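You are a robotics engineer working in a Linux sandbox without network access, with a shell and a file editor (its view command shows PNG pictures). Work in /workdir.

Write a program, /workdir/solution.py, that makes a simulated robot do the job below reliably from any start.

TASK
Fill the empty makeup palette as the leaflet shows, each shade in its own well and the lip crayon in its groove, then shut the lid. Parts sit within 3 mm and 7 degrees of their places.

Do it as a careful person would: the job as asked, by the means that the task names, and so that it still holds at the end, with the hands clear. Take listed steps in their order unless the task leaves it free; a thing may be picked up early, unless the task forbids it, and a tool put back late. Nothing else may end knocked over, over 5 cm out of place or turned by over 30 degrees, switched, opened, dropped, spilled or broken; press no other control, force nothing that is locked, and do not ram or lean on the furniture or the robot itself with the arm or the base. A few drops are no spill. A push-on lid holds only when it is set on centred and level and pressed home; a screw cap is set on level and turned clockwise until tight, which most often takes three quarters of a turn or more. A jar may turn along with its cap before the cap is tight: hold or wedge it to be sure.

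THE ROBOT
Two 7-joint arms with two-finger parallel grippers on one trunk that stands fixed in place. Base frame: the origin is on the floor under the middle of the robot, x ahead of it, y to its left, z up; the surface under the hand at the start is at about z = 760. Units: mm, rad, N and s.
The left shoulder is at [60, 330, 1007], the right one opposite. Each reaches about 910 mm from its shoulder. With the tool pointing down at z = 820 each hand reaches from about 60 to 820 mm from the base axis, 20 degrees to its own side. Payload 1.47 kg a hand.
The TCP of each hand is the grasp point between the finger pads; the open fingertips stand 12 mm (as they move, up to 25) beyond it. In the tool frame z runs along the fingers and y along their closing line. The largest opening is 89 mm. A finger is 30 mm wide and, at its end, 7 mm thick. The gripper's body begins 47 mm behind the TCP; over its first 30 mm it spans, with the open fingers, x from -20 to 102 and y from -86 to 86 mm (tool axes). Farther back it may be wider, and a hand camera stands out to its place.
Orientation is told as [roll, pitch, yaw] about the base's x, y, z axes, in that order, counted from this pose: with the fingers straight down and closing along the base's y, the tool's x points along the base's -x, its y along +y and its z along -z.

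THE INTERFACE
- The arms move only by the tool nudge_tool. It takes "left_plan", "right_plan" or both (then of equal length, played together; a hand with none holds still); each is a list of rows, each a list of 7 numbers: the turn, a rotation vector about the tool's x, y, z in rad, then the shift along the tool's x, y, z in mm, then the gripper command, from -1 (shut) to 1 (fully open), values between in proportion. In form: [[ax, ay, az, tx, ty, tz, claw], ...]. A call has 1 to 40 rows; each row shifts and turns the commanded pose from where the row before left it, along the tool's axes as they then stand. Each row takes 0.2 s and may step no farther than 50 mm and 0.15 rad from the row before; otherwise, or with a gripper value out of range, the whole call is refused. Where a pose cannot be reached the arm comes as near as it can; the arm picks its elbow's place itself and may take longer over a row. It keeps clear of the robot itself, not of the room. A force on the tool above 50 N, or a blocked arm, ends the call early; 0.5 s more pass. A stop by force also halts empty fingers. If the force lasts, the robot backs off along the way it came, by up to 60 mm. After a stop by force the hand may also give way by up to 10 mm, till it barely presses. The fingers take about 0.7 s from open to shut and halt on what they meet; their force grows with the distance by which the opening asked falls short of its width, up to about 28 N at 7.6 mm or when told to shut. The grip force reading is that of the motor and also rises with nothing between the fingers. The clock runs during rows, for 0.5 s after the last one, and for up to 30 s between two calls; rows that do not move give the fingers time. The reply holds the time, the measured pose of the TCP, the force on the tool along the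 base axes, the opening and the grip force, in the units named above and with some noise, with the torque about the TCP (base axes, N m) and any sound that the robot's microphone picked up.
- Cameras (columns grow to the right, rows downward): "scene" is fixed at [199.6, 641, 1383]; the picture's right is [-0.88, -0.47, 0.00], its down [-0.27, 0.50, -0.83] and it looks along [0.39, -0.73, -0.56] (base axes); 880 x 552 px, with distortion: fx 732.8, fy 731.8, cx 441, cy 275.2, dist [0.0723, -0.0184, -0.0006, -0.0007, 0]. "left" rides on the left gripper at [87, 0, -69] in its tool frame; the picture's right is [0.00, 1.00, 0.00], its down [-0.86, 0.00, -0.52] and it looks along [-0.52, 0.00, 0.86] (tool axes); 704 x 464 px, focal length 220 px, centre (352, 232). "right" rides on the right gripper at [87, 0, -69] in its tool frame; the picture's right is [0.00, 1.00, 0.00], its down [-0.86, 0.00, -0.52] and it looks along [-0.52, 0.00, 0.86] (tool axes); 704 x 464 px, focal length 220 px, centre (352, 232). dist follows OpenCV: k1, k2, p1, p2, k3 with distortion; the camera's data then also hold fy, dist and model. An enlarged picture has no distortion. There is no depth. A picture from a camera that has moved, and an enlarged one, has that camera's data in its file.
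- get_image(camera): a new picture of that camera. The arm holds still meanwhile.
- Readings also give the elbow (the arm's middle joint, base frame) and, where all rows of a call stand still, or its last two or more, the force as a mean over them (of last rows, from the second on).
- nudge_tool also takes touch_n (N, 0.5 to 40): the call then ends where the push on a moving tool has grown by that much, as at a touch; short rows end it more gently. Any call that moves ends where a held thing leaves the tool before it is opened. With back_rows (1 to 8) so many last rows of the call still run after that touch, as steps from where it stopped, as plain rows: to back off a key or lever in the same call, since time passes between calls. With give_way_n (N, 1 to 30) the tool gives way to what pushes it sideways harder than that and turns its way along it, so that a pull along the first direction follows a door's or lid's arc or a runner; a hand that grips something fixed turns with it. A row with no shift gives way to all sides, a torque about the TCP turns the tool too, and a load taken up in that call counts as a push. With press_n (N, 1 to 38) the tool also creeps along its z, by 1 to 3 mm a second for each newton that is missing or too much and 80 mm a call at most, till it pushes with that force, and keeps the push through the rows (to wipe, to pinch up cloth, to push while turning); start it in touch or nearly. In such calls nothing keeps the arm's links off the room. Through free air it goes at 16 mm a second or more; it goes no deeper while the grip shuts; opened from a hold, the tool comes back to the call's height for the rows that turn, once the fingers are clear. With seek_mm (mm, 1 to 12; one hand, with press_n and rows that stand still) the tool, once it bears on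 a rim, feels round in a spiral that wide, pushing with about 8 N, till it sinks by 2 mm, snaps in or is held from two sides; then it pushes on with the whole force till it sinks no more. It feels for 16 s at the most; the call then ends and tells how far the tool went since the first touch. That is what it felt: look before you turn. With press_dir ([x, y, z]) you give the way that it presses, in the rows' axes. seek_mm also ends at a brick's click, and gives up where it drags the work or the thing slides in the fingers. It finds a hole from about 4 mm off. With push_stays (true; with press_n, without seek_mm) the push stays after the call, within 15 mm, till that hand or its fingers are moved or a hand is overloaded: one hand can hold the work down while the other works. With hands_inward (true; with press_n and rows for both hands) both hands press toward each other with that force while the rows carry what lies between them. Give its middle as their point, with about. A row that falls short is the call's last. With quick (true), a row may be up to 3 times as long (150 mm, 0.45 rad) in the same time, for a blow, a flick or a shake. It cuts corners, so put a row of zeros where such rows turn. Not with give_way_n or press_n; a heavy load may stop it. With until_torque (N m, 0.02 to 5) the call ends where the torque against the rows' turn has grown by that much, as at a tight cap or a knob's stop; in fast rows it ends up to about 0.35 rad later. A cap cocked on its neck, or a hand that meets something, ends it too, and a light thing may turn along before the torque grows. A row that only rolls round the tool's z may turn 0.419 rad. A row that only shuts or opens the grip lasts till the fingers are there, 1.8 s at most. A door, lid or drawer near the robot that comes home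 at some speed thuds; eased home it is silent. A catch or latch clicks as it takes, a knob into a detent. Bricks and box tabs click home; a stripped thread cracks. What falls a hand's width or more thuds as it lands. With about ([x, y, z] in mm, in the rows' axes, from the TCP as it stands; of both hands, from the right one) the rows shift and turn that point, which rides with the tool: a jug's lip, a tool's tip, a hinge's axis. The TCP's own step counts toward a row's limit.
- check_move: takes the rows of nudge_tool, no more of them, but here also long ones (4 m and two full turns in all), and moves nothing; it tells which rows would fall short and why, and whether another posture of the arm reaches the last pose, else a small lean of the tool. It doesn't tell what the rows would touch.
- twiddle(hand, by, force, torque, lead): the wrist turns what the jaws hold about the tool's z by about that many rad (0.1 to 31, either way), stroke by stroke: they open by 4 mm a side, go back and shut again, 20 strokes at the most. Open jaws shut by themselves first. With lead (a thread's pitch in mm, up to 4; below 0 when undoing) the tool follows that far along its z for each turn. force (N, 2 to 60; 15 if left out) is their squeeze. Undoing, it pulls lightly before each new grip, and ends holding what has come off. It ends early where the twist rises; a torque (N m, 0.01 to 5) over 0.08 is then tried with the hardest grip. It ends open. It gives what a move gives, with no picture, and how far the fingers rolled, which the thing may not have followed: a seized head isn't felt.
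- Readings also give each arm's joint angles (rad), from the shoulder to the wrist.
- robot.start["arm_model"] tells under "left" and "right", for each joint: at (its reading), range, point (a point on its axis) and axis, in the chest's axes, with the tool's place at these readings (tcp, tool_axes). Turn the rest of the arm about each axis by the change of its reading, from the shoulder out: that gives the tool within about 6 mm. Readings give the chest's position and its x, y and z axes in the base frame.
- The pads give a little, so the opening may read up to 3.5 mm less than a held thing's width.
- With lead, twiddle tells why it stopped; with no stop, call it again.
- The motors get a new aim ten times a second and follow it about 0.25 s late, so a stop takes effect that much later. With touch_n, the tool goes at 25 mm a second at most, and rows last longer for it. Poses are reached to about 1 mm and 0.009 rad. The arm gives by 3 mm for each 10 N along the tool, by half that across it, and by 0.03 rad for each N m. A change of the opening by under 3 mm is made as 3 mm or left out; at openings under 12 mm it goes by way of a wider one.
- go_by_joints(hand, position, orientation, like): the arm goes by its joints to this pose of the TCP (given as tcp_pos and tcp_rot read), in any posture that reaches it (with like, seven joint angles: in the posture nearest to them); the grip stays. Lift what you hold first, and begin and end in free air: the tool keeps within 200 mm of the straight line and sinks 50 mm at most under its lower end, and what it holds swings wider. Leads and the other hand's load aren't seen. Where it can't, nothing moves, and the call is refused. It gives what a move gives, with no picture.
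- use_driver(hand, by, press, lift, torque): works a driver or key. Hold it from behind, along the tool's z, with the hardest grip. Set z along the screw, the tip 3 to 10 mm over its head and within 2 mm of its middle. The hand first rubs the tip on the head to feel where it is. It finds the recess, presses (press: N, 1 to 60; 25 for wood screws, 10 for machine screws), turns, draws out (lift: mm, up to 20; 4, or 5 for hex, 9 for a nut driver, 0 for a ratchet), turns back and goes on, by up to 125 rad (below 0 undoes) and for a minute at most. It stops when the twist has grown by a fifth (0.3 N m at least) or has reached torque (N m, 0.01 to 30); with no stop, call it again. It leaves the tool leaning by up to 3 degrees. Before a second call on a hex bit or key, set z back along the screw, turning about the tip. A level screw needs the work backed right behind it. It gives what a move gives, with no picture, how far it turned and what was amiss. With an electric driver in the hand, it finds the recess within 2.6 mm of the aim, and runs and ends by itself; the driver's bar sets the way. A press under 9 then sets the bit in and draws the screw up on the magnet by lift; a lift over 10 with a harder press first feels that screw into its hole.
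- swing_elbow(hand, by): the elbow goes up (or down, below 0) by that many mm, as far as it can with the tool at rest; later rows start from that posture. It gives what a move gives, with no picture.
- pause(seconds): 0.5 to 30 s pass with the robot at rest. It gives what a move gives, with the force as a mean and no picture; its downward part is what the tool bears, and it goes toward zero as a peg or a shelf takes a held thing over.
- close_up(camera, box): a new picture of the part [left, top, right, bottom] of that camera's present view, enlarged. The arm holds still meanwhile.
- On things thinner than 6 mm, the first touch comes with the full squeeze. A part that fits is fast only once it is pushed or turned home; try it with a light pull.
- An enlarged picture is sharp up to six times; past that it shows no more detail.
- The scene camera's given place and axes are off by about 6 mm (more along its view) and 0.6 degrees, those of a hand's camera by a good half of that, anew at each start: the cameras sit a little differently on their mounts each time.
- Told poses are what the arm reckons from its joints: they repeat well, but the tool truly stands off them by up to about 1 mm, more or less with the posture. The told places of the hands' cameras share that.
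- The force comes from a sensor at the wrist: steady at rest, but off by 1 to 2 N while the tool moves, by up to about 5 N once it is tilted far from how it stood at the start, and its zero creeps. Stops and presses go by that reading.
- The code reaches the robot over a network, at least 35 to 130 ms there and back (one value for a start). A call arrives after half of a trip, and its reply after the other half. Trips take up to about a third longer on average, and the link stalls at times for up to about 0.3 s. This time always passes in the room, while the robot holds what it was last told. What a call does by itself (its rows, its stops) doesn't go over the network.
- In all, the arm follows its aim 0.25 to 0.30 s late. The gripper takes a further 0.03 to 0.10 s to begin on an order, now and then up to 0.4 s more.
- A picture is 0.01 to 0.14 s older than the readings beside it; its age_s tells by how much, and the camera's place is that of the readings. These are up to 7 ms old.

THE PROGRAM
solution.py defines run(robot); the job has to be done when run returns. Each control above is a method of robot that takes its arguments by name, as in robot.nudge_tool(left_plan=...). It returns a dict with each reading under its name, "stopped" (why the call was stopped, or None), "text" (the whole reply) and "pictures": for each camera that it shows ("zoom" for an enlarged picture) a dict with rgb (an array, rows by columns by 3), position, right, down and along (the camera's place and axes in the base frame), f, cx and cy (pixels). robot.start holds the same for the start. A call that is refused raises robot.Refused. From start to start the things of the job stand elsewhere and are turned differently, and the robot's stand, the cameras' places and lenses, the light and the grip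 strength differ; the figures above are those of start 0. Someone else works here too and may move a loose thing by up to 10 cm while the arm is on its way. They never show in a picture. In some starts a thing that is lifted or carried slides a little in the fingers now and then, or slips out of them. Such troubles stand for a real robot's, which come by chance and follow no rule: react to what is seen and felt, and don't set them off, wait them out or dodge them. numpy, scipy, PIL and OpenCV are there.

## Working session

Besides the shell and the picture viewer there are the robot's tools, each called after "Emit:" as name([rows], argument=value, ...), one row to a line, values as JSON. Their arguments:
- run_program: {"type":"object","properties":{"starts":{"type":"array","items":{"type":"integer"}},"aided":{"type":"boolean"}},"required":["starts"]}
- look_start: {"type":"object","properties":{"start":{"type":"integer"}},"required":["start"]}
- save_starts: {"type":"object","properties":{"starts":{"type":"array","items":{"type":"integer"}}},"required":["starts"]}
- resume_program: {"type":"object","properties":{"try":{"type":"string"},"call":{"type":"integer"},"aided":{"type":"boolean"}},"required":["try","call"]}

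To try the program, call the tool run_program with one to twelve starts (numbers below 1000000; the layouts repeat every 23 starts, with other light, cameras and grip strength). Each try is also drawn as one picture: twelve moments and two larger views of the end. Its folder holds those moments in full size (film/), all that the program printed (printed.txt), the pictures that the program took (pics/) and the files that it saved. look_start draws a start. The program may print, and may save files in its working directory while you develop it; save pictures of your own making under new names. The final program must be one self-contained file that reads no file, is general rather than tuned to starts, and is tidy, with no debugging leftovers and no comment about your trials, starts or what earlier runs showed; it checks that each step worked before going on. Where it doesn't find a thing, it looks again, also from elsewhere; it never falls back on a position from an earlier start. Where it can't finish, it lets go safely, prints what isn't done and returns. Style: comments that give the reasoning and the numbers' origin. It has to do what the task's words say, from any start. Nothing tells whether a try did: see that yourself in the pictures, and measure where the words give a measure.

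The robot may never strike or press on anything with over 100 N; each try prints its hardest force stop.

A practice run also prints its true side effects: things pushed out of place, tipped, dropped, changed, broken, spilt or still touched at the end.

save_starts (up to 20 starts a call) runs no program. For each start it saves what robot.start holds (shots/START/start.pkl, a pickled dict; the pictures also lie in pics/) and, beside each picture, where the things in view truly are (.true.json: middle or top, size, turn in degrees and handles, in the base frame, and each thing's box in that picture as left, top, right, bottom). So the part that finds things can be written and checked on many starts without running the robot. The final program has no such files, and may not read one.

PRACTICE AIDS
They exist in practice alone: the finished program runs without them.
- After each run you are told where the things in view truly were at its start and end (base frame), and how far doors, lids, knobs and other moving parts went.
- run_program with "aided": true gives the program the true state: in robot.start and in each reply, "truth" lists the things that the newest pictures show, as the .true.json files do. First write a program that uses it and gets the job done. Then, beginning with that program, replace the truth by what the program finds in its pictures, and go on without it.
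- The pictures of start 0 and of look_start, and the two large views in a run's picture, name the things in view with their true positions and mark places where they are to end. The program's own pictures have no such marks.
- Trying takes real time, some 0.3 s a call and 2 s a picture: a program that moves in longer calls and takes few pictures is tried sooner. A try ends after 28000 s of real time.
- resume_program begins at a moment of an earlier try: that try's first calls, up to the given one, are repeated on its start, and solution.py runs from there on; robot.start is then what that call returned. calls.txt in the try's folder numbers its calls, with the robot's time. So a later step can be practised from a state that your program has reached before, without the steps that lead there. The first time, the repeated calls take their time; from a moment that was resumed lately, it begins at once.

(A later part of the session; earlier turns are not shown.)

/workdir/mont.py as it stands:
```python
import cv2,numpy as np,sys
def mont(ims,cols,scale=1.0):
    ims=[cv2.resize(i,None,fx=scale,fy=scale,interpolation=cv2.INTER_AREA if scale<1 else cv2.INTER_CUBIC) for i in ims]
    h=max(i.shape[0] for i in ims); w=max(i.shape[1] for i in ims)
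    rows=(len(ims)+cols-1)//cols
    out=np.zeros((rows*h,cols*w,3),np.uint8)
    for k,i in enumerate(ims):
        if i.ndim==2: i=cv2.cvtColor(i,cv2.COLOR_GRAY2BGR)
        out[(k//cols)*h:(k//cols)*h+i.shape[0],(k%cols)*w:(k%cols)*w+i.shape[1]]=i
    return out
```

```bash
cd /workdir; python3 - <<'E'
import cv2
from mont import mont
ims=[cv2.imread(f'runs/062_start205/pics/{n}_zoom.png') for n in ('024','028','031','033','036','038','040','048','050','055','058','061')]
cv2.imwrite('v/m205.png',mont(ims,3,0.75))
E
cat src/c_find.py
```

```text
# ---------------------------------------------------------------------------------------------
# Finding the palette
# ---------------------------------------------------------------------------------------------

LYING = (20, 20, 0.02, 1e-4, 1e-4, 0.3)     # spread of a pose that can only slide and turn on the board


def best_match(image, draw, angles):
    """Correlate an image with draw(angle) = (template, mask). Gives (score, row, column, angle)."""
    best = (-1.0, 0, 0, 0.0)
    for angle in angles:
        template, mask = draw(angle)
        template = (template - template[mask].mean()) * mask
        mask = mask.astype(np.float32)
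        total, power, product = (cv2.filter2D(a, -1, b, borderType=cv2.BORDER_CONSTANT)
                                 for a, b in ((image, mask), (image ** 2, mask), (image, template)))
        # The floor under the variance keeps blank places from scoring.
        variance = np.maximum(power - total ** 2 / mask.sum(), 0) + 0.03 ** 2 * mask.sum()
        score = product / np.sqrt(variance * (template ** 2).sum())
        row, column = np.unravel_index(score.argmax(), score.shape)
        best = max(best, (float(score[row, column]), row, column, angle))
    return best


def turned_grid(radius, step, angle):
    """A square grid of places, as x and y in a frame that is turned by this angle."""
    axis = np.arange(-round(radius / step), round(radius / step) + 1) * step
    x, y = np.meshgrid(axis, axis, indexing="ij")
    return x * np.cos(angle) + y * np.sin(angle), y * np.cos(angle) - x * np.sin(angle)


def inside_well(well, x, y, margin):
    kind, at_x, at_y = WELLS[well]
    if kind == "round":
        return np.hypot(x - at_x, y - at_y) < HALF[kind][0] + margin
    return (np.abs(x - at_x) < HALF[kind][0] + margin) & (np.abs(y - at_y) < HALF[kind][1] + margin)


def search_case(view, filled=(), angles=np.radians(np.arange(0, 360, 4))):
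    """The palette's rough pose: the place that best looks like a dark deck with light wells."""
    step = 3.0
    flat, points = view.flattened(frame((620, 0, DECK - 2)), (330, 420), step)
    grey = flat.mean(-1)
    grey = np.where(np.isnan(grey), np.nanmedian(grey), grey)
    grey = np.clip(grey - cv2.GaussianBlur(grey, (0, 0), 25 / step), -0.4, 0.4)

    def draw(angle):
        x, y = turned_grid(140, step, angle)
        mask = (np.abs(x + 4) < CASE_HALF[0] + 4) & (np.abs(y) < CASE_HALF[1] + 8)
        light = (x < -CASE_HALF[0]) | (np.abs(y) > CASE_HALF[1])
        for well in range(len(WELLS)):
            light |= inside_well(well, x, y, 0)
            if well in filled:
                mask &= ~inside_well(well, x, y, 3)
        return light.astype(np.float32), mask

    _, row, column, angle = best_match(grey, draw, angles)
    return level(*points[row, column, :2], DECK, angle)


def fit_case(view, rough, filled=(), spread=LYING, reaches=(10, 7, 4, 2, 1.2), hiding=()):
    """The palette's pose from a rough one, or None where too little of its outline is there."""
    hiding = [*hiding, *(Solid.of_part(WELLS[well][0], seat_of(rough, well), -0.3) for well in filled)]
    pose, matches = fit(view, case_outline(filled), rough, spread, reaches, hiding=hiding)
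    hits = matches.hits(pose, PLAY + 0.2 if filled else 0.4)
    lengthwise = np.abs(matches.tangents @ EY) > 0.7
    enough = min((hits & lengthwise).sum(), (hits & ~lengthwise).sum()) >= 10
    return pose if enough and hits.sum() > 0.5 * matches.in_view.sum() else None


def lid_angle(view, case):
    """The angle at which the open lid's frame best shows as bars that differ from both their sides, or None."""
    front, side = RAIL - LID_LENGTH, CASE_HALF[1] - RAIL
    rails = [(np.linspace((front, 25 * s, 0), (front, 110 * s, 0), 16), -EX) for s in (-1, 1)]
    rails += [(np.linspace((-120, side * s, 0), (-60, side * s, 0), 10), s * EY) for s in (-1, 1)]
    sections = np.vstack([line[:, None] + [w * RAIL * out + h * LID_THICKNESS * EZ for w in (0, 1) for h in (0, 1)]
                          for line, out in rails])
    along = np.vstack([np.tile(np.cross(EZ, out), (len(line), 1)) for line, out in rails])

    def score(angle):
        lid = lid_pose(case, angle)
        corners = view.project(apply(lid, sections))
        middle = corners.mean(1)
        normal = unit(view.project(apply(lid, sections.mean(1) + along)) - middle)[:, ::-1] * (1, -1)
        half = np.abs(((corners - middle[:, None]) * normal[:, None]).sum(-1)).max(1, keepdims=True)
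        offsets = np.hstack([-half - 2, -np.maximum(half - 1.5, 0), np.maximum(half - 1.5, 0), half + 2])
        colours = sample(view.log, middle[:, None] + offsets[..., None] * normal[:, None])
        steps = np.linalg.norm(colours[:, (0, 3)] - colours[:, (1, 2)], axis=-1).min(1)
        copper = (colours[:, 1:3, 0] - colours[:, 1:3, 1]).mean(1) > 0.1
        return (np.minimum(np.nan_to_num(steps) / 0.3, 1) * (0.5 + 0.5 * copper)).mean()

    best, angle = max((score(angle), angle) for angle in np.arange(LID_FALLS, LID_OPEN + 0.07, 0.004))
    say("  lid seen", np.degrees(angle), best)
    return min(angle, LID_OPEN) if best > 0.55 else None


def calibrate(sightings, case):
    """(the palette's pose, each camera's mount, the worst misfit in mm) from pictures taken from several places.

    `sightings` maps each hand to its pairs of (told camera pose, palette's pose in that camera's frame).
    The deck is known to be level and at DECK.
    """
    hands = list(sightings)
    corners = np.array([(x, y, 0) for x in (-45, 45) for y in (-90, 90)])
    spread = np.tile([2.5] * 3 + [0.004] * 3, len(hands))   # the mounts' stated scatter, for each axis

    def unpack(numbers):
        mounts = {hand: moved(np.eye(4), numbers[3 + 6 * i:9 + 6 * i]) for i, hand in enumerate(hands)}
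        return case @ level(numbers[0], numbers[1], 0, numbers[2]), mounts

    def errors(numbers):    # in mm, which is about how truly the arm knows its pose
        pose, mounts = unpack(numbers)
        return np.concatenate([(apply(told @ mounts[hand] @ seen, corners) - apply(pose, corners)).ravel()
                               for hand in hands for told, seen in sightings[hand]] + [numbers[3:] / spread])

    best = least_squares(errors, np.zeros(3 + 6 * len(hands)), loss="soft_l1", x_scale="jac")
    return (*unpack(best.x), np.abs(best.fun[:-len(spread)]).max())


# ---------------------------------------------------------------------------------------------
# Finding the parts
# ---------------------------------------------------------------------------------------------

BURNT = 225     # the cameras' white may lie as low as this


class Part:
    """A pan or the crayon where it was last seen. `quality` is 3 where all of its outline showed."""

    def __init__(self, kind, pose, colour, quality):
        self.kind, self.pose, self.quality, self.colours = kind, pose, quality, [colour]

    def absorb(self, seen):
        """Take in a new sighting of the same part."""
        self.pose = seen.pose
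        self.colours += seen.colours

    @property
    def tumbled(self):
        return self.kind != "crayon" and tilt_of(self.pose) > 0.8

    @property
    def burnt(self):
        """Whether it was seen only where sunlight burns its colour out."""
        return np.max(self.colours, axis=1).min() > BURNT

    @property
    def shade(self):
        return np.median([shade(colour) for colour in self.colours if self.burnt or max(colour) <= BURNT], axis=0)

    def may_be(self, other):
        return self.burnt or other.burnt or np.linalg.norm(self.shade - other.shade) < 0.5


ANYHOW = (20, 20, 8, 0.3, 0.3, 2.0)     # spread of a loose part's pose: it may lean on the board's edge
WELL_SEEN = 2.3     # wrong fits reach a quality of about 2
SILHOUETTE_SEEN = 0.56      # pans score 0.6 to 0.9, empty wells and shadows about 0.5 at most


def trace_line(view, top):
    """Pixels of the first thin line met on rays from the middle of `top`, with their angles and radii."""
    angles = np.arange(72) * np.pi / 36
    radii = np.arange(3.0, 26.0, 0.2)
    out = np.c_[np.cos(angles), np.sin(angles), np.zeros(len(angles))]
    rays, beside = out[:, None] * radii[:, None], np.cross(EZ, out)[:, None]
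    pixels = view.project(apply(top, rays))
    colours = np.mean([sample(view.log, view.project(apply(top, rays + t * beside))) for t in (-0.5, 0, 0.5)], axis=0)
    span = int(np.ceil(max(1.0, 2.2 / view.scale(top[:3, 3])) / 0.2))
    response = np.nan_to_num(strength(THIN_LINE, colours[:, :-2 * span], colours[:, span:-span], colours[:, 2 * span:]))
    response = cv2.GaussianBlur(response, (5, 1), 0)
    grain = np.percentile(response[:, :15], 95)     # the rays' first 3 mm are plain
    floor = np.maximum(max(FAINTEST[THIN_LINE], 1.7 * grain), 0.25 * response.max(1, keepdims=True))
    peak = (response > floor) & (response >= cv2.dilate(response, np.ones((1, 7), np.uint8)))
    met = np.flatnonzero(peak.any(1))
    first = peak.argmax(1)[met] + span
    return pixels[met, first], angles[met], radii[first]


def fit_pan(view, kind, start, prior, spread, reaches, hiding):
    """The pan whose outline lies within reach of that of `start`, as a Part, or None."""
    pose, matches = fit(view, OUTLINES[kind], start, spread, reaches, prior, hiding)
    line, edge = matches.share(pose, THIN_LINE), matches.share(pose, STEP)
    if line < 0.6 or edge < 0.3:
        return None
    return Part(kind, pose, view.colour(pose @ frame(LINE_Z * EZ), 9), 2 * line + edge)


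def traced_pans(view, rough, kinds=("square", "round"), spread=ANYHOW, hiding=()):
    """The fits of each kind to a pan whose top covers the middle of the top of `rough`."""
    to_top = frame(LINE_Z * EZ)
    pixels, _, _ = trace_line(view, rough @ to_top)
    if len(pixels) < 30:
        return
    # Tracing again from the line's own middle spreads the points evenly round it.
    middle = np.percentile(view.on_plane(pixels, rough @ to_top), (12, 88), axis=0).mean(0)
    centred = rough @ frame((*middle, 0))
    pixels, angles, radii = trace_line(view, centred @ to_top)
    if len(pixels) < 30:
        return
    bulge = np.clip(radii - np.median(radii), -3, 3) @ np.exp(4j * angles)
    for kind in kinds:
        def errors(pose):
            at = view.on_plane(pixels, pose @ to_top)
            return (np.abs(at).max(1) if kind == "square" else np.linalg.norm(at, axis=1)) - LINE[kind]

        # A square's corners are where the traced line bulges.
        yaw = wrap(np.angle(bulge) / 4 + np.pi / 4, np.pi / 2) if kind == "square" and spread[5] > 0.5 else 0
        prior, pose = rough @ level(0, 0, 0, yaw), centred @ level(0, 0, 0, yaw)
        free = (*spread[:5], spread[5] if kind == "square" else 1e-3)
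        for noise in (1.5, 0.5):
            pose = solve(errors, pose, prior, free, noise)
        if (np.abs(errors(pose)) < 0.7).sum() >= 30:
            yield fit_pan(view, kind, pose, prior, free, (1.2, 0.8, 0.6), hiding)


def best_seen(fits):
    """The best of some fits, or None. A later one has to be clearly better than an earlier one."""
    best = None
    for seen in filter(None, fits):
        if seen.quality > (best.quality + 0.1 if best else WELL_SEEN):
            best = seen
    return best


def plain_patches(view, middle, half):
    """(place, radius, colour) of each patch in a rectangle of the table that could be a face of a pan."""
    step = 0.5
    flat, points = view.flattened(frame((*middle, BOARD + 13)), np.add(half, 24), step)
    outside = np.isnan(flat).any(-1)
    smooth = cv2.GaussianBlur(np.nan_to_num(flat), (0, 0), 1.0)
    slope = np.sqrt(sum((cv2.Sobel(smooth, -1, *order) ** 2).sum(-1) for order in ((1, 0), (0, 1))))
    edges = (slope > 4 * np.median(slope[~outside])) if not outside.all() else outside
    _, labels, stats, _ = cv2.connectedComponentsWithStats(edges.astype(np.uint8))
    edges = (stats[:, cv2.CC_STAT_AREA] > 25)[labels] & edges | outside
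    room = cv2.distanceTransform((~edges).astype(np.uint8), cv2.DIST_L2, 5) * step
    peaks = (room >= cv2.dilate(room, np.ones((25, 25), np.uint8))) & (room > 4) & (room < 19)
    patches = []
    for place, radius, log in sorted(zip(points[peaks], room[peaks], smooth[peaks]), key=lambda peak: -peak[1]):
        if (np.abs(place[:2] - middle) <= half).all() and all(np.linalg.norm(place - p[0]) >= 8 for p in patches):
            patches.append((place, radius, np.exp(log) - 24))
    return patches


def search_pans(view, patches):
    """The pans that lie face up at these patches. Inside its line, a top has room for a circle of 7 mm radius."""
    pans = []
    for place in (place for place, radius, _ in patches if radius > 7):
        pan = best_seen(traced_pans(view, frame(place - HALF["square"][2] * EZ)))
        if pan and pan.quality > 2.5 and all(gap(pan.pose, other.pose) > 15 for other in pans):
            pans.append(pan)
    return pans


def pan_edges(kind):
    """Points on all edges of a pan, and the normals of the two faces that meet at each."""
    half = np.subtract(HALF[kind], 0.4)     # what the rounding takes off
    rim, out = ring(kind, half, 16, 0.7)
    up = np.tile(EZ, (len(rim), 1))
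    corners = np.array(list(itertools.product((-1, 1), (-1, 1), (-0.5, 0.5))))
    upright = {"square": (corners * half, corners * EX, corners * EY),
               "round": (rim, out @ turn(np.pi / 16 * EZ), out @ turn(-np.pi / 16 * EZ))}[kind]
    return [np.vstack(rows) for rows in zip((rim + half[2] * EZ, out, up), (rim - half[2] * EZ, out, -up), upright)]


def fit_tumbled(views, colours, kind, place, solids):
    """(score, pose) of a pan that lies any way up near a place, by its silhouette and its colour in each view.

    Each point of the silhouette scores up to 1: half for a step across it, half for the colour ending there.
    The best of many random poses climb in ever smaller steps. A pan's middle keeps 7 mm from every solid,
    of which 3 mm are left for errors.
    """
    points, face_a, face_b = pan_edges(kind)
    images = []
    for view, colour in zip(views, colours):
        off = view.log - np.log(colour + 25)
        brighter = off.mean(-1)     # light and shade change this more than the tint
        unlike = np.square((off - brighter[..., None]) / 0.3).sum(-1) + np.square(brighter / 0.5)
        images.append(np.dstack([view.log, np.exp(-unlike)]).astype(np.float32))

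    def scores(axes, middles, span):
        total = 0
        for view, image in zip(views, images):
            sight = (view.eye - middles)[:, None] @ axes - points
            a, b = ((sight * face).sum(-1, keepdims=True) for face in (face_a, face_b))
            across = span * unit(np.abs(b) * face_a + np.abs(a) * face_b)
            inner, outer = (sample(image, view.project(at @ axes.transpose(0, 2, 1) + middles[:, None]))
                            for at in (points - across, points + across))
            change, bounding = np.nan_to_num(inner - outer), (a * b)[..., 0] < 0
            step = np.minimum(np.linalg.norm(change[..., :3], axis=-1) / 0.3, 1)
            total += ((step + change[..., 3]) / 2 * bounding).sum(1) / bounding.sum(1) / len(views)
        return total * np.all([solid.distances(middles) > 4 for solid in solids], axis=0)

    random = np.random.default_rng(0)
    axes, middles = Rotation.random(4000, random).as_matrix(), place + random.uniform(-16, 16, (4000, 3))
    best = np.argsort(-scores(axes, middles, 5))[:40]
    for size in np.geomspace(4, 0.2, 24):
        changes = random.normal(0, size / 1.5, (800, 6)) * (np.arange(800) % 20 > 0)[:, None]
        axes = Rotation.from_rotvec(changes[:, 3:] / 12).as_matrix() @ axes[best.repeat(20)]
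        middles = middles[best.repeat(20)] + changes[:, :3]
        score = scores(axes, middles, 0.4 + size)
        best = score.reshape(40, 20).argmax(1) + np.arange(0, 800, 20)
    return score.max(), frame(middles[score.argmax()], axes[score.argmax()])


def fit_crayon(view, rough, spread=(10, 20, 4, 0.1, 1e-3, 0.3), hiding=()):
    """The crayon as a Part, or None."""
    # Its tilt is weakly seen, so that is set free only once the rest fits.
    pose, _ = fit(view, crayon_outline, rough, (*spread[:3], 0.01, *spread[4:]), (7, 5, 3), hiding=hiding)
    pose, matches = fit(view, crayon_outline, pose, spread, (3, 2, 1.2, 0.8, 0.6), rough, hiding)
    hits = matches.hits(pose)
    along = np.abs(matches.points[:, 1])
    band, end = np.isclose(along, BAND), along > HALF["crayon"][1] - 2
    # A highlight may run along the crayon, so the reddest of several lines counts.
    body = np.stack(np.meshgrid(np.linspace(-40, 40, 17), (-4, 0, 4), 0), -1)[:, :, 0, (1, 0, 2)]
    red = np.nan_to_num(redness(sample(view.log, view.project(apply(pose, body))))).max(0) > 0.35
    # The band needn't show: between the fingers it lies in deep shade. One end is enough.
    quality = 1.5 * (hits[~band & ~end].mean() + min(hits[end].sum() / 10, 1))
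    return Part("crayon", pose, (1, 1, 1), quality) if red.mean() > 0.5 else None   # its shade doesn't matter


def rough_crayon(view, middle, half):
    """The pose of a red bar with no red round it near a rectangle of the table, or None."""
    step = 1.5
    flat, points = view.flattened(frame((*middle, BOARD + 7)), np.add(half, 60), step)
    red = np.clip(np.nan_to_num(redness(flat)) - 0.25, 0, 0.4).astype(np.float32)
    radius, half_length, _ = HALF["crayon"]

    def draw(angle):
        x, y = turned_grid(60, step, angle)
        bar = (np.abs(x) < radius) & (np.abs(y) < half_length)
        return bar.astype(np.float32), (np.abs(x) < radius + 9) & (np.abs(y) < half_length + 9)

    score, row, column, angle = best_match(red, draw, np.radians(np.arange(0, 180, 3)))
    return level(*points[row, column], angle) if score > 0.65 else None


def fit_part(view, kind, rough, spread=ANYHOW, hiding=()):
    """The part of this kind near a rough pose, or None. It is first looked for just there, and at that tilt."""
    free = np.array(spread, float)
    free[{"crayon": 4, "round": 5, "square": []}[kind]] = 1e-3      # a turn about its own axis can't be seen
    firm = np.minimum(free, (20, 20, 1.0, 0.01, 0.01, 0.1))
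    if kind == "crayon":
        return best_seen(fit_crayon(view, rough, loose, hiding) for loose in (firm, np.minimum(free, 6 * firm)))
    start, _ = fit(view, OUTLINES[kind], rough, firm, (3, 2), hiding=hiding)
    return best_seen([fit_pan(view, kind, start, rough, free, (1.2, 0.8, 0.6), hiding),
                      fit_pan(view, kind, rough, rough, free, (5, 4, 3, 2, 1.2, 0.8, 0.6), hiding),
                      *traced_pans(view, rough, (kind,), spread, hiding)])


def bare_board(view, case):
    """Places round the palette, and how far each is from anything but plain board."""
    step = 2.0
    flat, points = view.flattened(frame((case[0, 3] - 80, case[1, 3], BOARD)), (150, 290), step)
    # Shadows change the brightness but hardly the tint; pegs, parts and the board's rim make sharp steps.
    tint = np.exp(flat) - 24
    tint /= tint.mean(-1, keepdims=True)
    from_case = Solid(case, (-64, -116, -14), (64, 116, 0)).distances(points.reshape(-1, 3)).reshape(points.shape[:2])
    board = np.nanmedian(tint[(from_case > 15) & (from_case < 40)], axis=0)
    sharp = np.linalg.norm(flat - cv2.GaussianBlur(flat, (0, 0), 2.0), axis=-1)
    plain = (np.linalg.norm(tint - board, axis=-1) < 0.22) & (sharp < 0.1) & (from_case > 0)
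    plain[[0, -1]] = plain[:, [0, -1]] = False
    return points, cv2.distanceTransform(plain.astype(np.uint8), cv2.DIST_L2, 5) * step
```

View /workdir/v/m205.png

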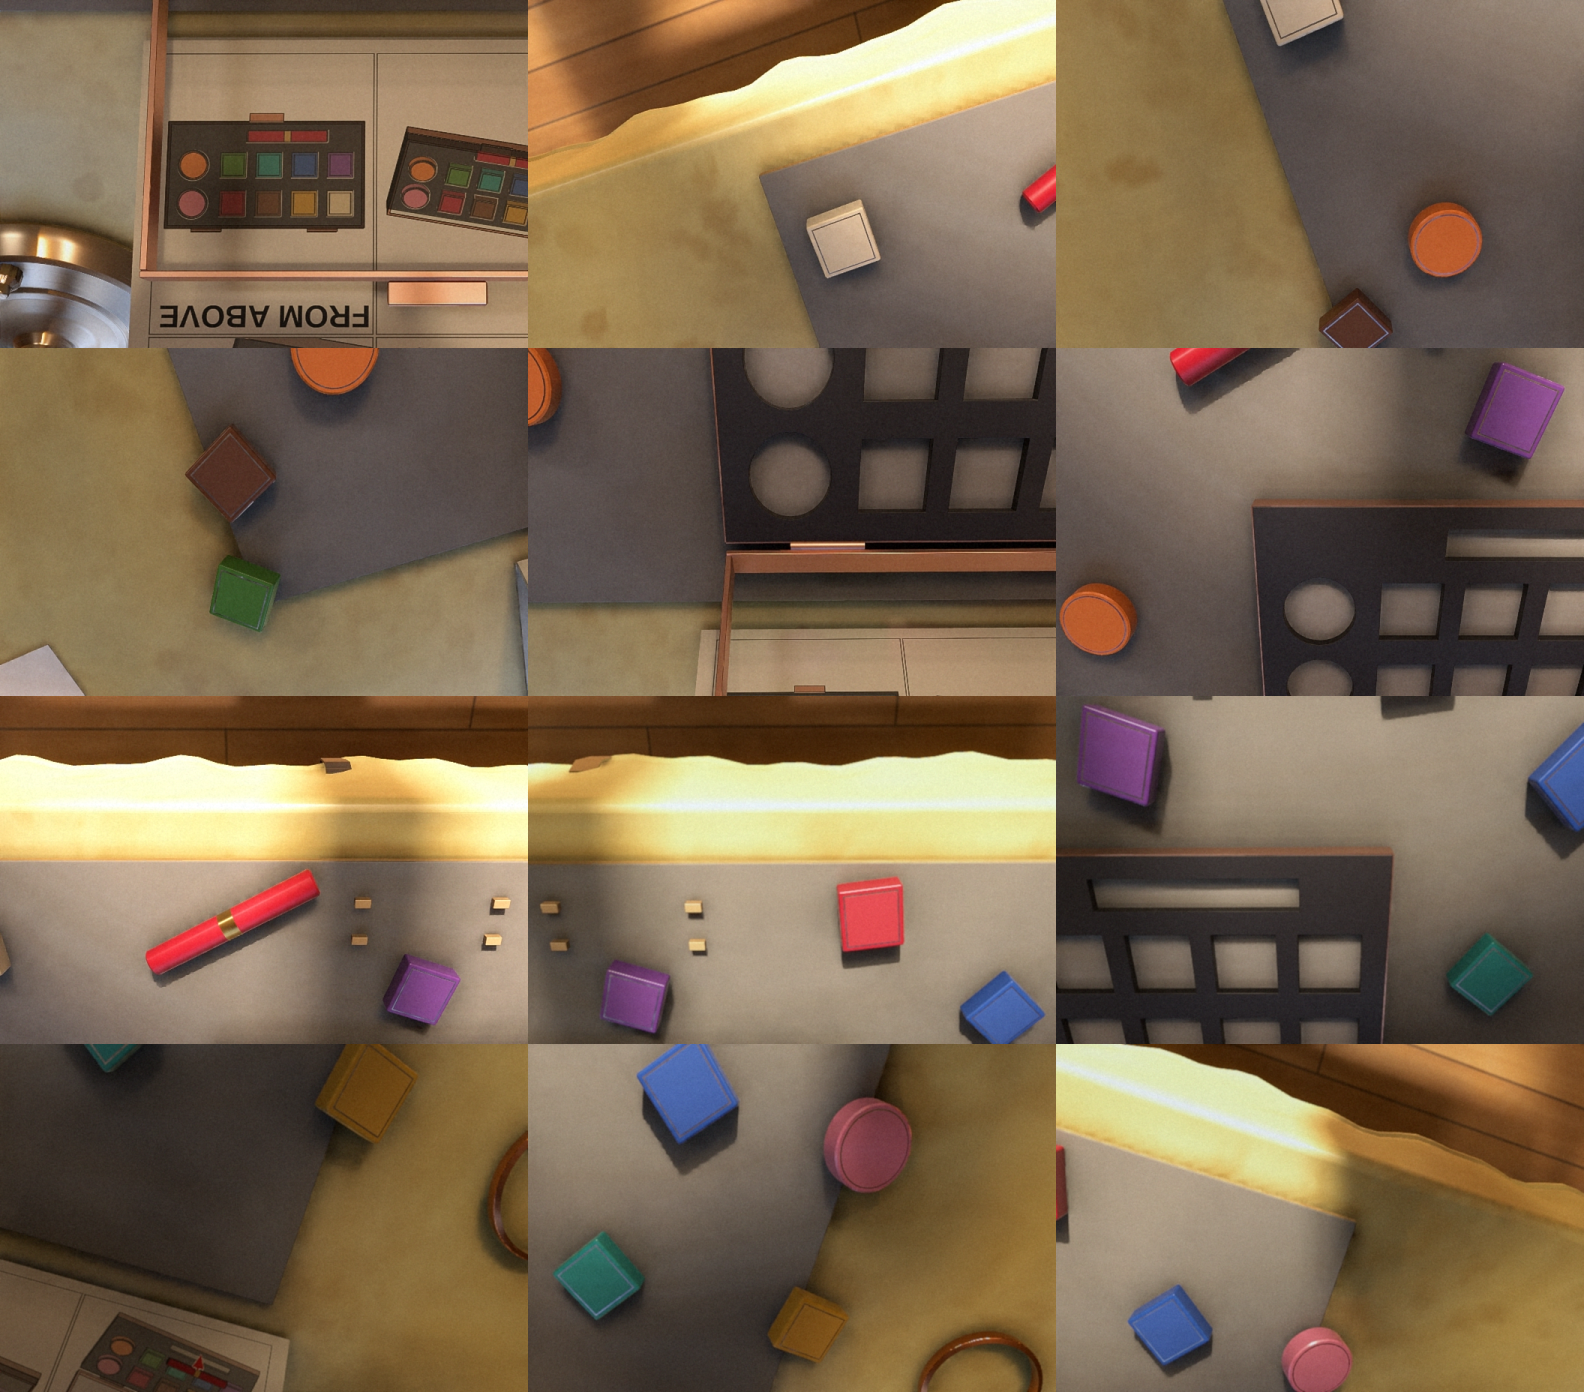

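```bash
cd /workdir; ./build.sh >/dev/null; cp final.py solution.py; cat lg.py; cat src/b_fit.py; sed -n 1,200p src/a_head.py
```

```text
"""access to the logs of a run"""
from dev import *
import core
from core import *
np.set_printoptions(suppress=True,precision=2,linewidth=200)
class Run:
    def __init__(s,prefix):
        s.dir=sorted(glob.glob('runs/'+prefix+'*'))[-1]; s.log=pickle.load(open(s.dir+'/dump.pkl','rb'))
        s.pics=sorted(glob.glob(s.dir+'/pics/*_zoom.png'),key=lambda f:int(f.split('/')[-1].split('_')[0]))
    def view(s,e): return View(load(s.pics[e['view']['index']]),e['view']['mount'])
def solids(plain): return [Solid(p,-h,h,m,c) for p,h,m,c in plain]
def refit(r,e):
    v=r.view(e)
    if e['what']=='part': return core._fit_part(v,e['kind'],e['rough'],e['spread'],solids(e['hiding']))
    if e['what']=='case': return core._fit_case(v,e['rough'],e['filled'],e['spread'],e['reaches'],solids(e['hiding']))
def crop(im,v,pt,k,h=300,w=300):
    c=((v.project(np.asarray(pt,float))+.5)*k).astype(int); im=im[::-1,::-1]
    im=np.pad(im,((h,h),(w,w),(0,0))); return im[c[1]:c[1]+2*h,c[0]:c[0]+2*w][::-1,::-1]
def scene_of(r,filled=range(11)):
    """a Scene with the run's case and leaflet"""
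    sc=Scene.__new__(Scene); sc.loose=[]; sc.seated={w:None for w in filled}; sc.lid=LID_OPEN
    e=[e for e in r.log if e['what']=='lid'][0]; sc.case=e['case']; k=e['view']['index']
    mounts={x['view']['hand']:x['view']['mount'] for x in r.log if x['view']}
    a,b=(View(load(r.pics[i]),mounts['right']) for i in (k-2,k-1))
    sc.leaflet=read_drawing(b,search_drawing(a,sc.case))[1]
    return sc


# ---------------------------------------------------------------------------------------------
# Pictures, and fitting outlines to them
# ---------------------------------------------------------------------------------------------

class View:
    """A hand camera's picture. `mount` is the camera's true pose in the frame of its told one."""

    def __init__(self, picture, mount):
        axes = np.column_stack([picture[name] for name in ("right", "down", "along")])
        self.told = frame(picture["position"], Rotation.from_matrix(axes).as_matrix())
        self.pose = self.told @ mount
        self.f = picture["f"]
        self.centre = np.array([picture["cx"], picture["cy"]]) - 0.5
        self.rgb = np.asarray(picture["rgb"], np.float32)
        # In logarithms an edge is about as strong in the shade as in the sun; the 25 grey levels
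        # keep the grain of dark places down.
        self.log = cv2.GaussianBlur(np.log(self.rgb + 25), (0, 0), 0.7)

    @property
    def eye(self):
        return self.pose[:3, 3]

    def project(self, points):
        local = (points - self.eye) @ self.pose[:3, :3]
        return local[..., :2] / np.maximum(local[..., 2:], 1.0) * self.f + self.centre

    def scale(self, points):
        """Pixels per mm at these points."""
        return self.f / np.maximum((points - self.eye) @ self.pose[:3, 2], 1.0)

    def on_plane(self, pixels, plane):
        """Where these pixels' rays meet the xy plane of a pose, in that pose's x and y."""
        camera = inverse(plane) @ self.pose
        rays = np.c_[(pixels - self.centre) / self.f, np.ones(len(pixels))] @ camera[:3, :3].T
        return camera[:2, 3] - rays[:, :2] * camera[2, 3] / rays[:, 2:]

    def colour(self, plane, half):
        """The colour of a square in the middle of the xy plane of a pose; black where it is out of the picture."""
        patch = np.stack(np.meshgrid(*[np.linspace(-half, half, 10)] * 2, [0]), -1)[:, :, 0]
        colours = sample(self.rgb, self.project(apply(plane, patch)))
        return np.zeros(3) if np.isnan(colours).all() else np.nanmedian(colours, axis=(0, 1))

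    def flattened(self, plane, half, step):
        """The picture as it lies on the xy plane of a pose: rows go with x, columns with y."""
        x, y = (np.arange(-h, h + step / 2, step) for h in half)
        points = apply(plane, np.stack([*np.meshgrid(x, y, indexing="ij"), np.zeros((len(x), len(y)))], -1))
        blur = 0.4 * step * self.scale(plane[:3, 3])
        image = cv2.GaussianBlur(self.log, (0, 0), min(blur, 4.0)) if blur > 0.7 else self.log
        return sample(image, self.project(points)), points


def sample(image, pixels):
    """The image at a 2-D array of pixel places; NaN outside it."""
    return cv2.remap(image, pixels.astype(np.float32), None, cv2.INTER_LINEAR,
                     borderMode=cv2.BORDER_CONSTANT, borderValue=(np.nan,) * 3)


# What an outline's point looks like: a step of any colour, one from dark to light, the end of something
# red, or a thin line.
LOOKS = STEP, RISE, RED_END, THIN_LINE = range(4)
FAINTEST = np.array([0.05, 0.07, 0.09, 0.035])  # of each, in log colour: about three times the grain


def redness(log):
    """High for pure reds, and about zero or less for wood, gold, orange and purple."""
    red, green, blue = np.moveaxis(log, -1, 0)
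    return red - np.maximum(green, blue) - np.maximum(green - blue, 0)


def strength(look, before, at, after):
    """How much three colours in a row have this look."""
    step = np.linalg.norm(after - before, axis=-1)
    if look == STEP:
        return step
    if look == RISE:
        return (after - before).mean(-1)
    if look == RED_END:
        return redness(before) - redness(after)
    return np.linalg.norm(at - (before + after) / 2, axis=-1) - step / 2


def ring(kind, half, count, share=0.8):
    """Points round a circle or a rectangle (sparing its corners) at z = 0, with their outward normals."""
    if kind == "round":
        angles = np.arange(count) * 2 * np.pi / count
        out = np.c_[np.cos(angles), np.sin(angles), np.zeros(count)]
        return out * half[0], out
    points, out = [], []
    for axis, side in itertools.product((0, 1), (-1, 1)):
        normal, along = np.eye(3)[axis] * side, np.eye(3)[1 - axis]
        for t in np.linspace(-share, share, max(4, round(count / 2 * half[1 - axis] / (half[0] + half[1])))):
            points.append(normal * half[axis] + along * t * half[1 - axis])
            out.append(normal)
    return np.array(points), np.array(out)


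def silhouette(points, tangents, face_a, face_b, eye, look=STEP):
    """Of points on a rounded edge between two faces, those that bound the body as seen from `eye`."""
    sight = eye - points
    across = unit(np.cross(tangents, sight))
    across *= np.sign((across * (face_a + face_b)).sum(1))[:, None]
    seen = ((sight * face_a).sum(1) > 0) != ((sight * face_b).sum(1) > 0)
    return (points + FILLET * across)[seen], tangents[seen], across[seen], look


# An outline is a function of the eye's place in the thing's frame. It gives groups of
# (points, tangents, directions across the edge, look).

def pan_outline(kind):
    half = np.array(HALF[kind]) - FILLET
    line, line_out = ring(kind, (LINE[kind],) * 2, 64, 0.85)
    rim, out = ring(kind, half, 48)
    along, up = np.cross(EZ, out), np.tile(EZ, (len(rim), 1))
    corners = np.array([(x, y, z) for x in (-1, 1) for y in (-1, 1) for z in np.linspace(-0.7, 0.7, 5)])

    def outline(eye):
        # Seen from low down, the far side of the line runs into the pan's edge.
        apart = (unit(eye - line) * line_out).sum(1) > -0.72
        groups = [(line[apart] + LINE_Z * EZ, np.cross(EZ, line_out[apart]), line_out[apart], THIN_LINE),
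                  silhouette(rim + half[2] * EZ, along, out, up, eye),
                  silhouette(rim - half[2] * EZ, along, out, -up, eye)]
        if kind == "square":
            groups.append(silhouette(corners * half, up[:len(corners)], corners * EX, corners * EY, eye))
        return groups
    return outline


def crayon_outline(eye):
    radius, half_length, _ = HALF["crayon"]
    toward = unit(eye * (1, 0, 1))
    sideways = np.cross(EY, toward)
    grazing = radius / np.linalg.norm(eye * (1, 0, 1))
    spine = np.outer(np.outer((-1, 1), np.linspace(BAND + 2, half_length - 4, 14)), EY)
    angles = np.arange(40) * np.pi / 20
    angles = angles[np.abs(np.sin(angles)) < 0.8]
    around = np.outer(np.cos(angles), toward) + np.outer(np.sin(angles), sideways)
    near = around[around @ toward > 0]
    groups = []
    for side in (-1, 1):
        # The lacquer mirrors the table where it is seen at a grazing angle: on the last 0.25 mm of
        # each flank, and on an end's face, whose far edge then is a step of any colour.
        out = np.tile(grazing * toward + side * np.sqrt(1 - grazing ** 2) * sideways, (len(spine), 1))
        groups.append((spine + (radius - 0.25) * out, np.tile(EY, (len(spine), 1)), out, RED_END))
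        endways = np.tile(side * EY, (len(around), 1))
        facing = unit(eye - side * half_length * EY) @ endways[0]
        if not 0 < facing < 0.2:
            rim = around * (radius - FILLET) + (half_length - FILLET) * endways
            groups.append(silhouette(rim, np.cross(EY, around), around, endways, eye, STEP if facing > 0 else RED_END))
        groups.append((near * radius + side * BAND * EY, np.cross(EY, near), -endways[:len(near)], RED_END))
    return groups


def case_outline(filled=()):
    """The deck's free edges, the rims of the empty wells' light floors, and the seated pans."""
    rings = [ring(kind, np.add(HALF[kind], 0 if well in filled else PLAY), 96 if kind == "crayon" else 40, 0.75)
             for well, (kind, _, _) in enumerate(WELLS)]
    points = np.vstack([rim + (x, y, 0) for (rim, _), (_, x, y) in zip(rings, WELLS)])
    inward = -np.vstack([out for _, out in rings])
    wells = np.concatenate([np.full(len(rim), well) for well, (rim, _) in enumerate(rings)])
    empty = ~np.isin(wells, list(filled))
    pan = ~empty & (wells != CRAYON_WELL) & (np.arange(len(wells)) % 2 == 0)    # they have play, so count for less
    along = np.cross(EZ, inward)
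    tops = points + FILLET * inward + (2 * HALF["square"][2] - WELL_DEPTH - FILLET) * EZ
    edge, out = ring("square", np.subtract(CASE_HALF, 0.3), 120, 0.95)   # inside the thin copper shell
    edge, out = edge[out[:, 0] < 0.5], out[out[:, 0] < 0.5]

    def outline(eye):
        # Where a well's dark wall faces the eye, the light floor begins at the wall's foot.
        # Seen at a grazing angle the wall shines, and is left out.
        facing = (unit(eye - points) * inward).sum(1)
        rim = points - np.outer(facing > 0, (WELL_DEPTH - 0.5) * EZ)
        plain = empty & ((facing < 0) | (facing > 0.2))
        foot = pan & (facing < -0.1)
        return [(edge, np.cross(EZ, out), out, RISE),
                (rim[plain], along[plain], inward[plain], RISE),
                (points[foot], along[foot], inward[foot], STEP),
                silhouette(tops[pan], along[pan], -inward[pan], np.tile(EZ, (pan.sum(), 1)), eye)]
    return outline


OUTLINES = {"square": pan_outline("square"), "round": pan_outline("round"), "crayon": crayon_outline}


class Matches:
    """Where the points of an outline show in a picture, searched up to `reach` mm across the edge."""

    def __init__(self, view, outline, pose, reach, hiding=()):
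        groups = outline(apply(inverse(pose), view.eye))
        seen = in_sight(apply(pose, np.vstack([group[0] for group in groups])), view.eye, hiding)
        self.points, self.tangents, across = (np.vstack([group[i] for group in groups])[seen] for i in range(3))
        self.look = np.concatenate([np.full(len(group[0]), group[3]) for group in groups])[seen]
        self.view = view
        world = apply(pose, self.points)
        pixels, self.scale = view.project(world), view.scale(world)
        along = unit(view.project(apply(pose, self.points + self.tangents)) - pixels)
        self.normals = along[:, ::-1] * (1, -1)
        outward = view.project(apply(pose, self.points + across)) - pixels
        self.normals *= np.where((outward * self.normals).sum(1) < 0, -1, 1)[:, None]

        shares = np.linspace(-1, 1, 41)
        offsets = np.outer(np.maximum(reach * self.scale, 2.0), shares)
        # Neighbours are compared just outside the 0.8 mm line, or across an edge's blur.
        span = np.where(self.look == THIN_LINE, np.maximum(0.8 * self.scale, 2.0), 1.3)[:, None]

        def colours(at):
            places = pixels[:, None] + at[..., None] * self.normals[:, None]
            return np.mean([sample(view.log, places + t * along[:, None]) for t in (-1.5, 0, 1.5)], axis=0)

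        profile = colours(offsets - span), colours(offsets), colours(offsets + span)
        response = np.choose(self.look[:, None], [strength(look, *profile) for look in LOOKS])
        self.in_view = ~np.isnan(response).any(1)
        response = np.nan_to_num(response)
        peak = np.zeros_like(response, bool)
        peak[:, 1:-1] = (response[:, 1:-1] >= response[:, :-2]) & (response[:, 1:-1] > response[:, 2:])
        peak &= response > FAINTEST[self.look][:, None]
        # A near peak wins over a far one unless that is much stronger.
        best = (peak * np.sqrt(np.abs(response)) * (1 - 0.5 * shares ** 2)).argmax(1)
        self.found = peak.any(1) & self.in_view
        self.pixels = pixels + offsets[np.arange(len(best)), best][:, None] * self.normals

    def errors(self, pose):
        """How far each point lies from its match, in mm."""
        off = self.view.project(apply(pose, self.points)) - self.pixels
        return (off * self.normals).sum(1) / self.scale

    def hits(self, pose, within=0.4):
        """Which points lie on their matches."""
        return self.found & (np.abs(self.errors(pose)) < np.maximum(within, 0.9 / self.scale))

    def share(self, pose, look):
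        """The share of the points of this look that lie on their matches; a few hits don't count."""
        return self.hits(pose)[self.look == look].sum() / max((self.look == look).sum(), 16)


def moved(pose, change):
    """The pose after a shift and a turn, both in its own axes."""
    return pose @ frame(change[:3], turn(change[3:]))


def solve(errors, pose, prior, spread, noise):
    """Robust Gauss-Newton on a pose. `spread` is how far each of its six numbers may be from `prior`."""
    probes = np.diag([1e-2] * 3 + [1e-4] * 3)
    for _ in range(4):
        error = errors(pose)
        slope = np.column_stack([(errors(moved(pose, probe)) - error) / probe.sum() for probe in probes])
        # Neighbouring points share their errors, so each counts as no better than 0.5 mm.
        weight = 1 / (1 + (error / noise) ** 2) / max(noise, 0.5) ** 2
        off = inverse(prior) @ pose
        off = np.r_[off[:3, 3], cv2.Rodrigues(off[:3, :3].copy())[0].ravel()]
        firmness = 1 / np.square(spread)
        pose = moved(pose, -np.linalg.solve(slope.T * weight @ slope + np.diag(firmness),
                                            slope.T @ (weight * error) + firmness * off))
    return pose


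def fit(view, outline, pose, spread, reaches, prior=None, hiding=()):
    """Fit an outline to a picture with ever narrower searches. Gives the pose and the last matches."""
    prior = pose if prior is None else prior
    for reach in reaches:
        matches = Matches(view, outline, pose, reach, hiding)
        pose = solve(lambda p: matches.errors(p)[matches.found], pose, prior, spread, reach / 4)
    return pose, matches
"""Fill the makeup palette as its leaflet shows, then shut the lid.

The hand cameras do all the seeing. Each thing is found by fitting its known outline to a picture;
the palette doubles as the target that calibrates the cameras' mounts. A part is measured again in
the fingers, in the same picture as its well, so that the errors of arm and camera cancel where the
fit is tight. Every move is first checked against a box model of the hand and the room.

Units are mm, rad and N. A pose is a 4 x 4 matrix, in the base frame unless said otherwise.
"""
import collections
import contextlib
import functools
import itertools

import cv2
import numpy as np
from scipy.optimize import least_squares, linear_sum_assignment
from scipy.sparse.csgraph import dijkstra
from scipy.spatial.transform import Rotation

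# ---------------------------------------------------------------------------------------------
# The things, as measured in enlarged pictures
# ---------------------------------------------------------------------------------------------

TABLE = 760.0               # given with the task
BOARD = TABLE + 6           # the palette and most parts lie on a 6 mm board
DECK = BOARD + 14           # the palette's dark top

# The palette's frame: origin in the middle of the deck, x toward the hinge, z up.
CASE_HALF = (64.0, 116.0)
WELL_DEPTH = 6.0
PLAY = 0.6                  # between a part and each wall of its well
HINGE_X = 66.0
LID_LENGTH = 130.0          # from the hinge to the front edge
LID_THICKNESS = 12.0
RAIL = 3.0                  # width of the frame round the lid's glass
TAB_LENGTH = 12.0           # the tab stands out from the middle of the front edge
TAB_HALF = 18.0
LID_OPEN = np.radians(120)  # against its stop
LID_UPRIGHT = np.radians(85)    # here its weight is right over the hinge
LID_FALLS = np.radians(55)      # lower down, the hinge's friction doesn't hold it

# Half sizes of the parts. A part's frame has its origin in the middle and z up; the crayon lies along y.
HALF = {"square": (15.0, 15.0, 7.0), "round": (18.0, 18.0, 7.0), "crayon": (7.0, 47.5, 7.0)}
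FILLET = 1.1                # radius of the parts' rounded edges
LINE = {"square": 12.6, "round": 15.8}      # from a pan's axis to the silver line on its top
LINE_Z = 7.25               # that line is a wire which stands a little proud
BAND = 4.1                  # half the width of the gold band round the crayon's middle

# Kind and middle of each well, in the order of the leaflet's steps: hinge row, front row, blushes, crayon.
COLUMNS = (88.0, 46.0, 4.0, -38.0)
WELLS = ([("square", 35.0, y) for y in COLUMNS] + [("square", -11.0, y) for y in COLUMNS]
         + [("round", 35.0, -85.0), ("round", -11.0, -85.0), ("crayon", -46.0, 25.0)])
CRAYON_WELL = 10

# The leaflet leans back on its stand. Its frame is that of its drawing "from above", laid like the palette's.
LEAFLET_LEAN = np.radians(31.5)
DRAWING_SCALE = 0.393
DRAWING_Z = TABLE + 62
LEAFLET_BOX = ((-75, -62, -25), (240, 366, 0))


# ---------------------------------------------------------------------------------------------
# Poses
# ---------------------------------------------------------------------------------------------

EX, EY, EZ = np.eye(3)


def frame(position=(0, 0, 0), axes=np.eye(3)):
    pose = np.eye(4)
    pose[:3, :3], pose[:3, 3] = axes, position
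    return pose


def turn(vector):
    """The rotation matrix of a rotation vector."""
    return cv2.Rodrigues(np.asarray(vector, float))[0]


def turn_vector(axes):
    return Rotation.from_matrix(axes).as_rotvec()


def level(x, y, z, yaw=0.0):
    return frame((x, y, z), turn(yaw * EZ))


def inverse(pose):
    return frame(-pose[:3, 3] @ pose[:3, :3], pose[:3, :3].T)


def apply(pose, points):
    return np.asarray(points, float) @ pose[:3, :3].T + pose[:3, 3]


def shifted(pose, by):
    return frame(pose[:3, 3] + by, pose[:3, :3])


def unit(vectors):
    return vectors / np.maximum(np.linalg.norm(vectors, axis=-1, keepdims=True), 1e-9)


def wrap(angle, period=2 * np.pi):
    return (angle + period / 2) % period - period / 2


def yaw_of(pose):
    return np.arctan2(pose[1, 0], pose[0, 0])


def tilt_of(pose):
    return np.arccos(np.clip(pose[2, 2], -1, 1))


def gap(a, b):
    """The level distance between two poses."""
    return np.linalg.norm(a[:2, 3] - b[:2, 3])


def seat_of(case, well):
    """The pose of a part that sits in this well."""
    kind, x, y = WELLS[well]
    return case @ frame((x, y, HALF[kind][2] - WELL_DEPTH))


def lid_pose(case, angle):
    """The lid's frame: origin on the hinge, x from the tab toward the hinge, z out through the glass."""
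    return case @ frame((HINGE_X, 0, 0), turn(angle * EY))
```

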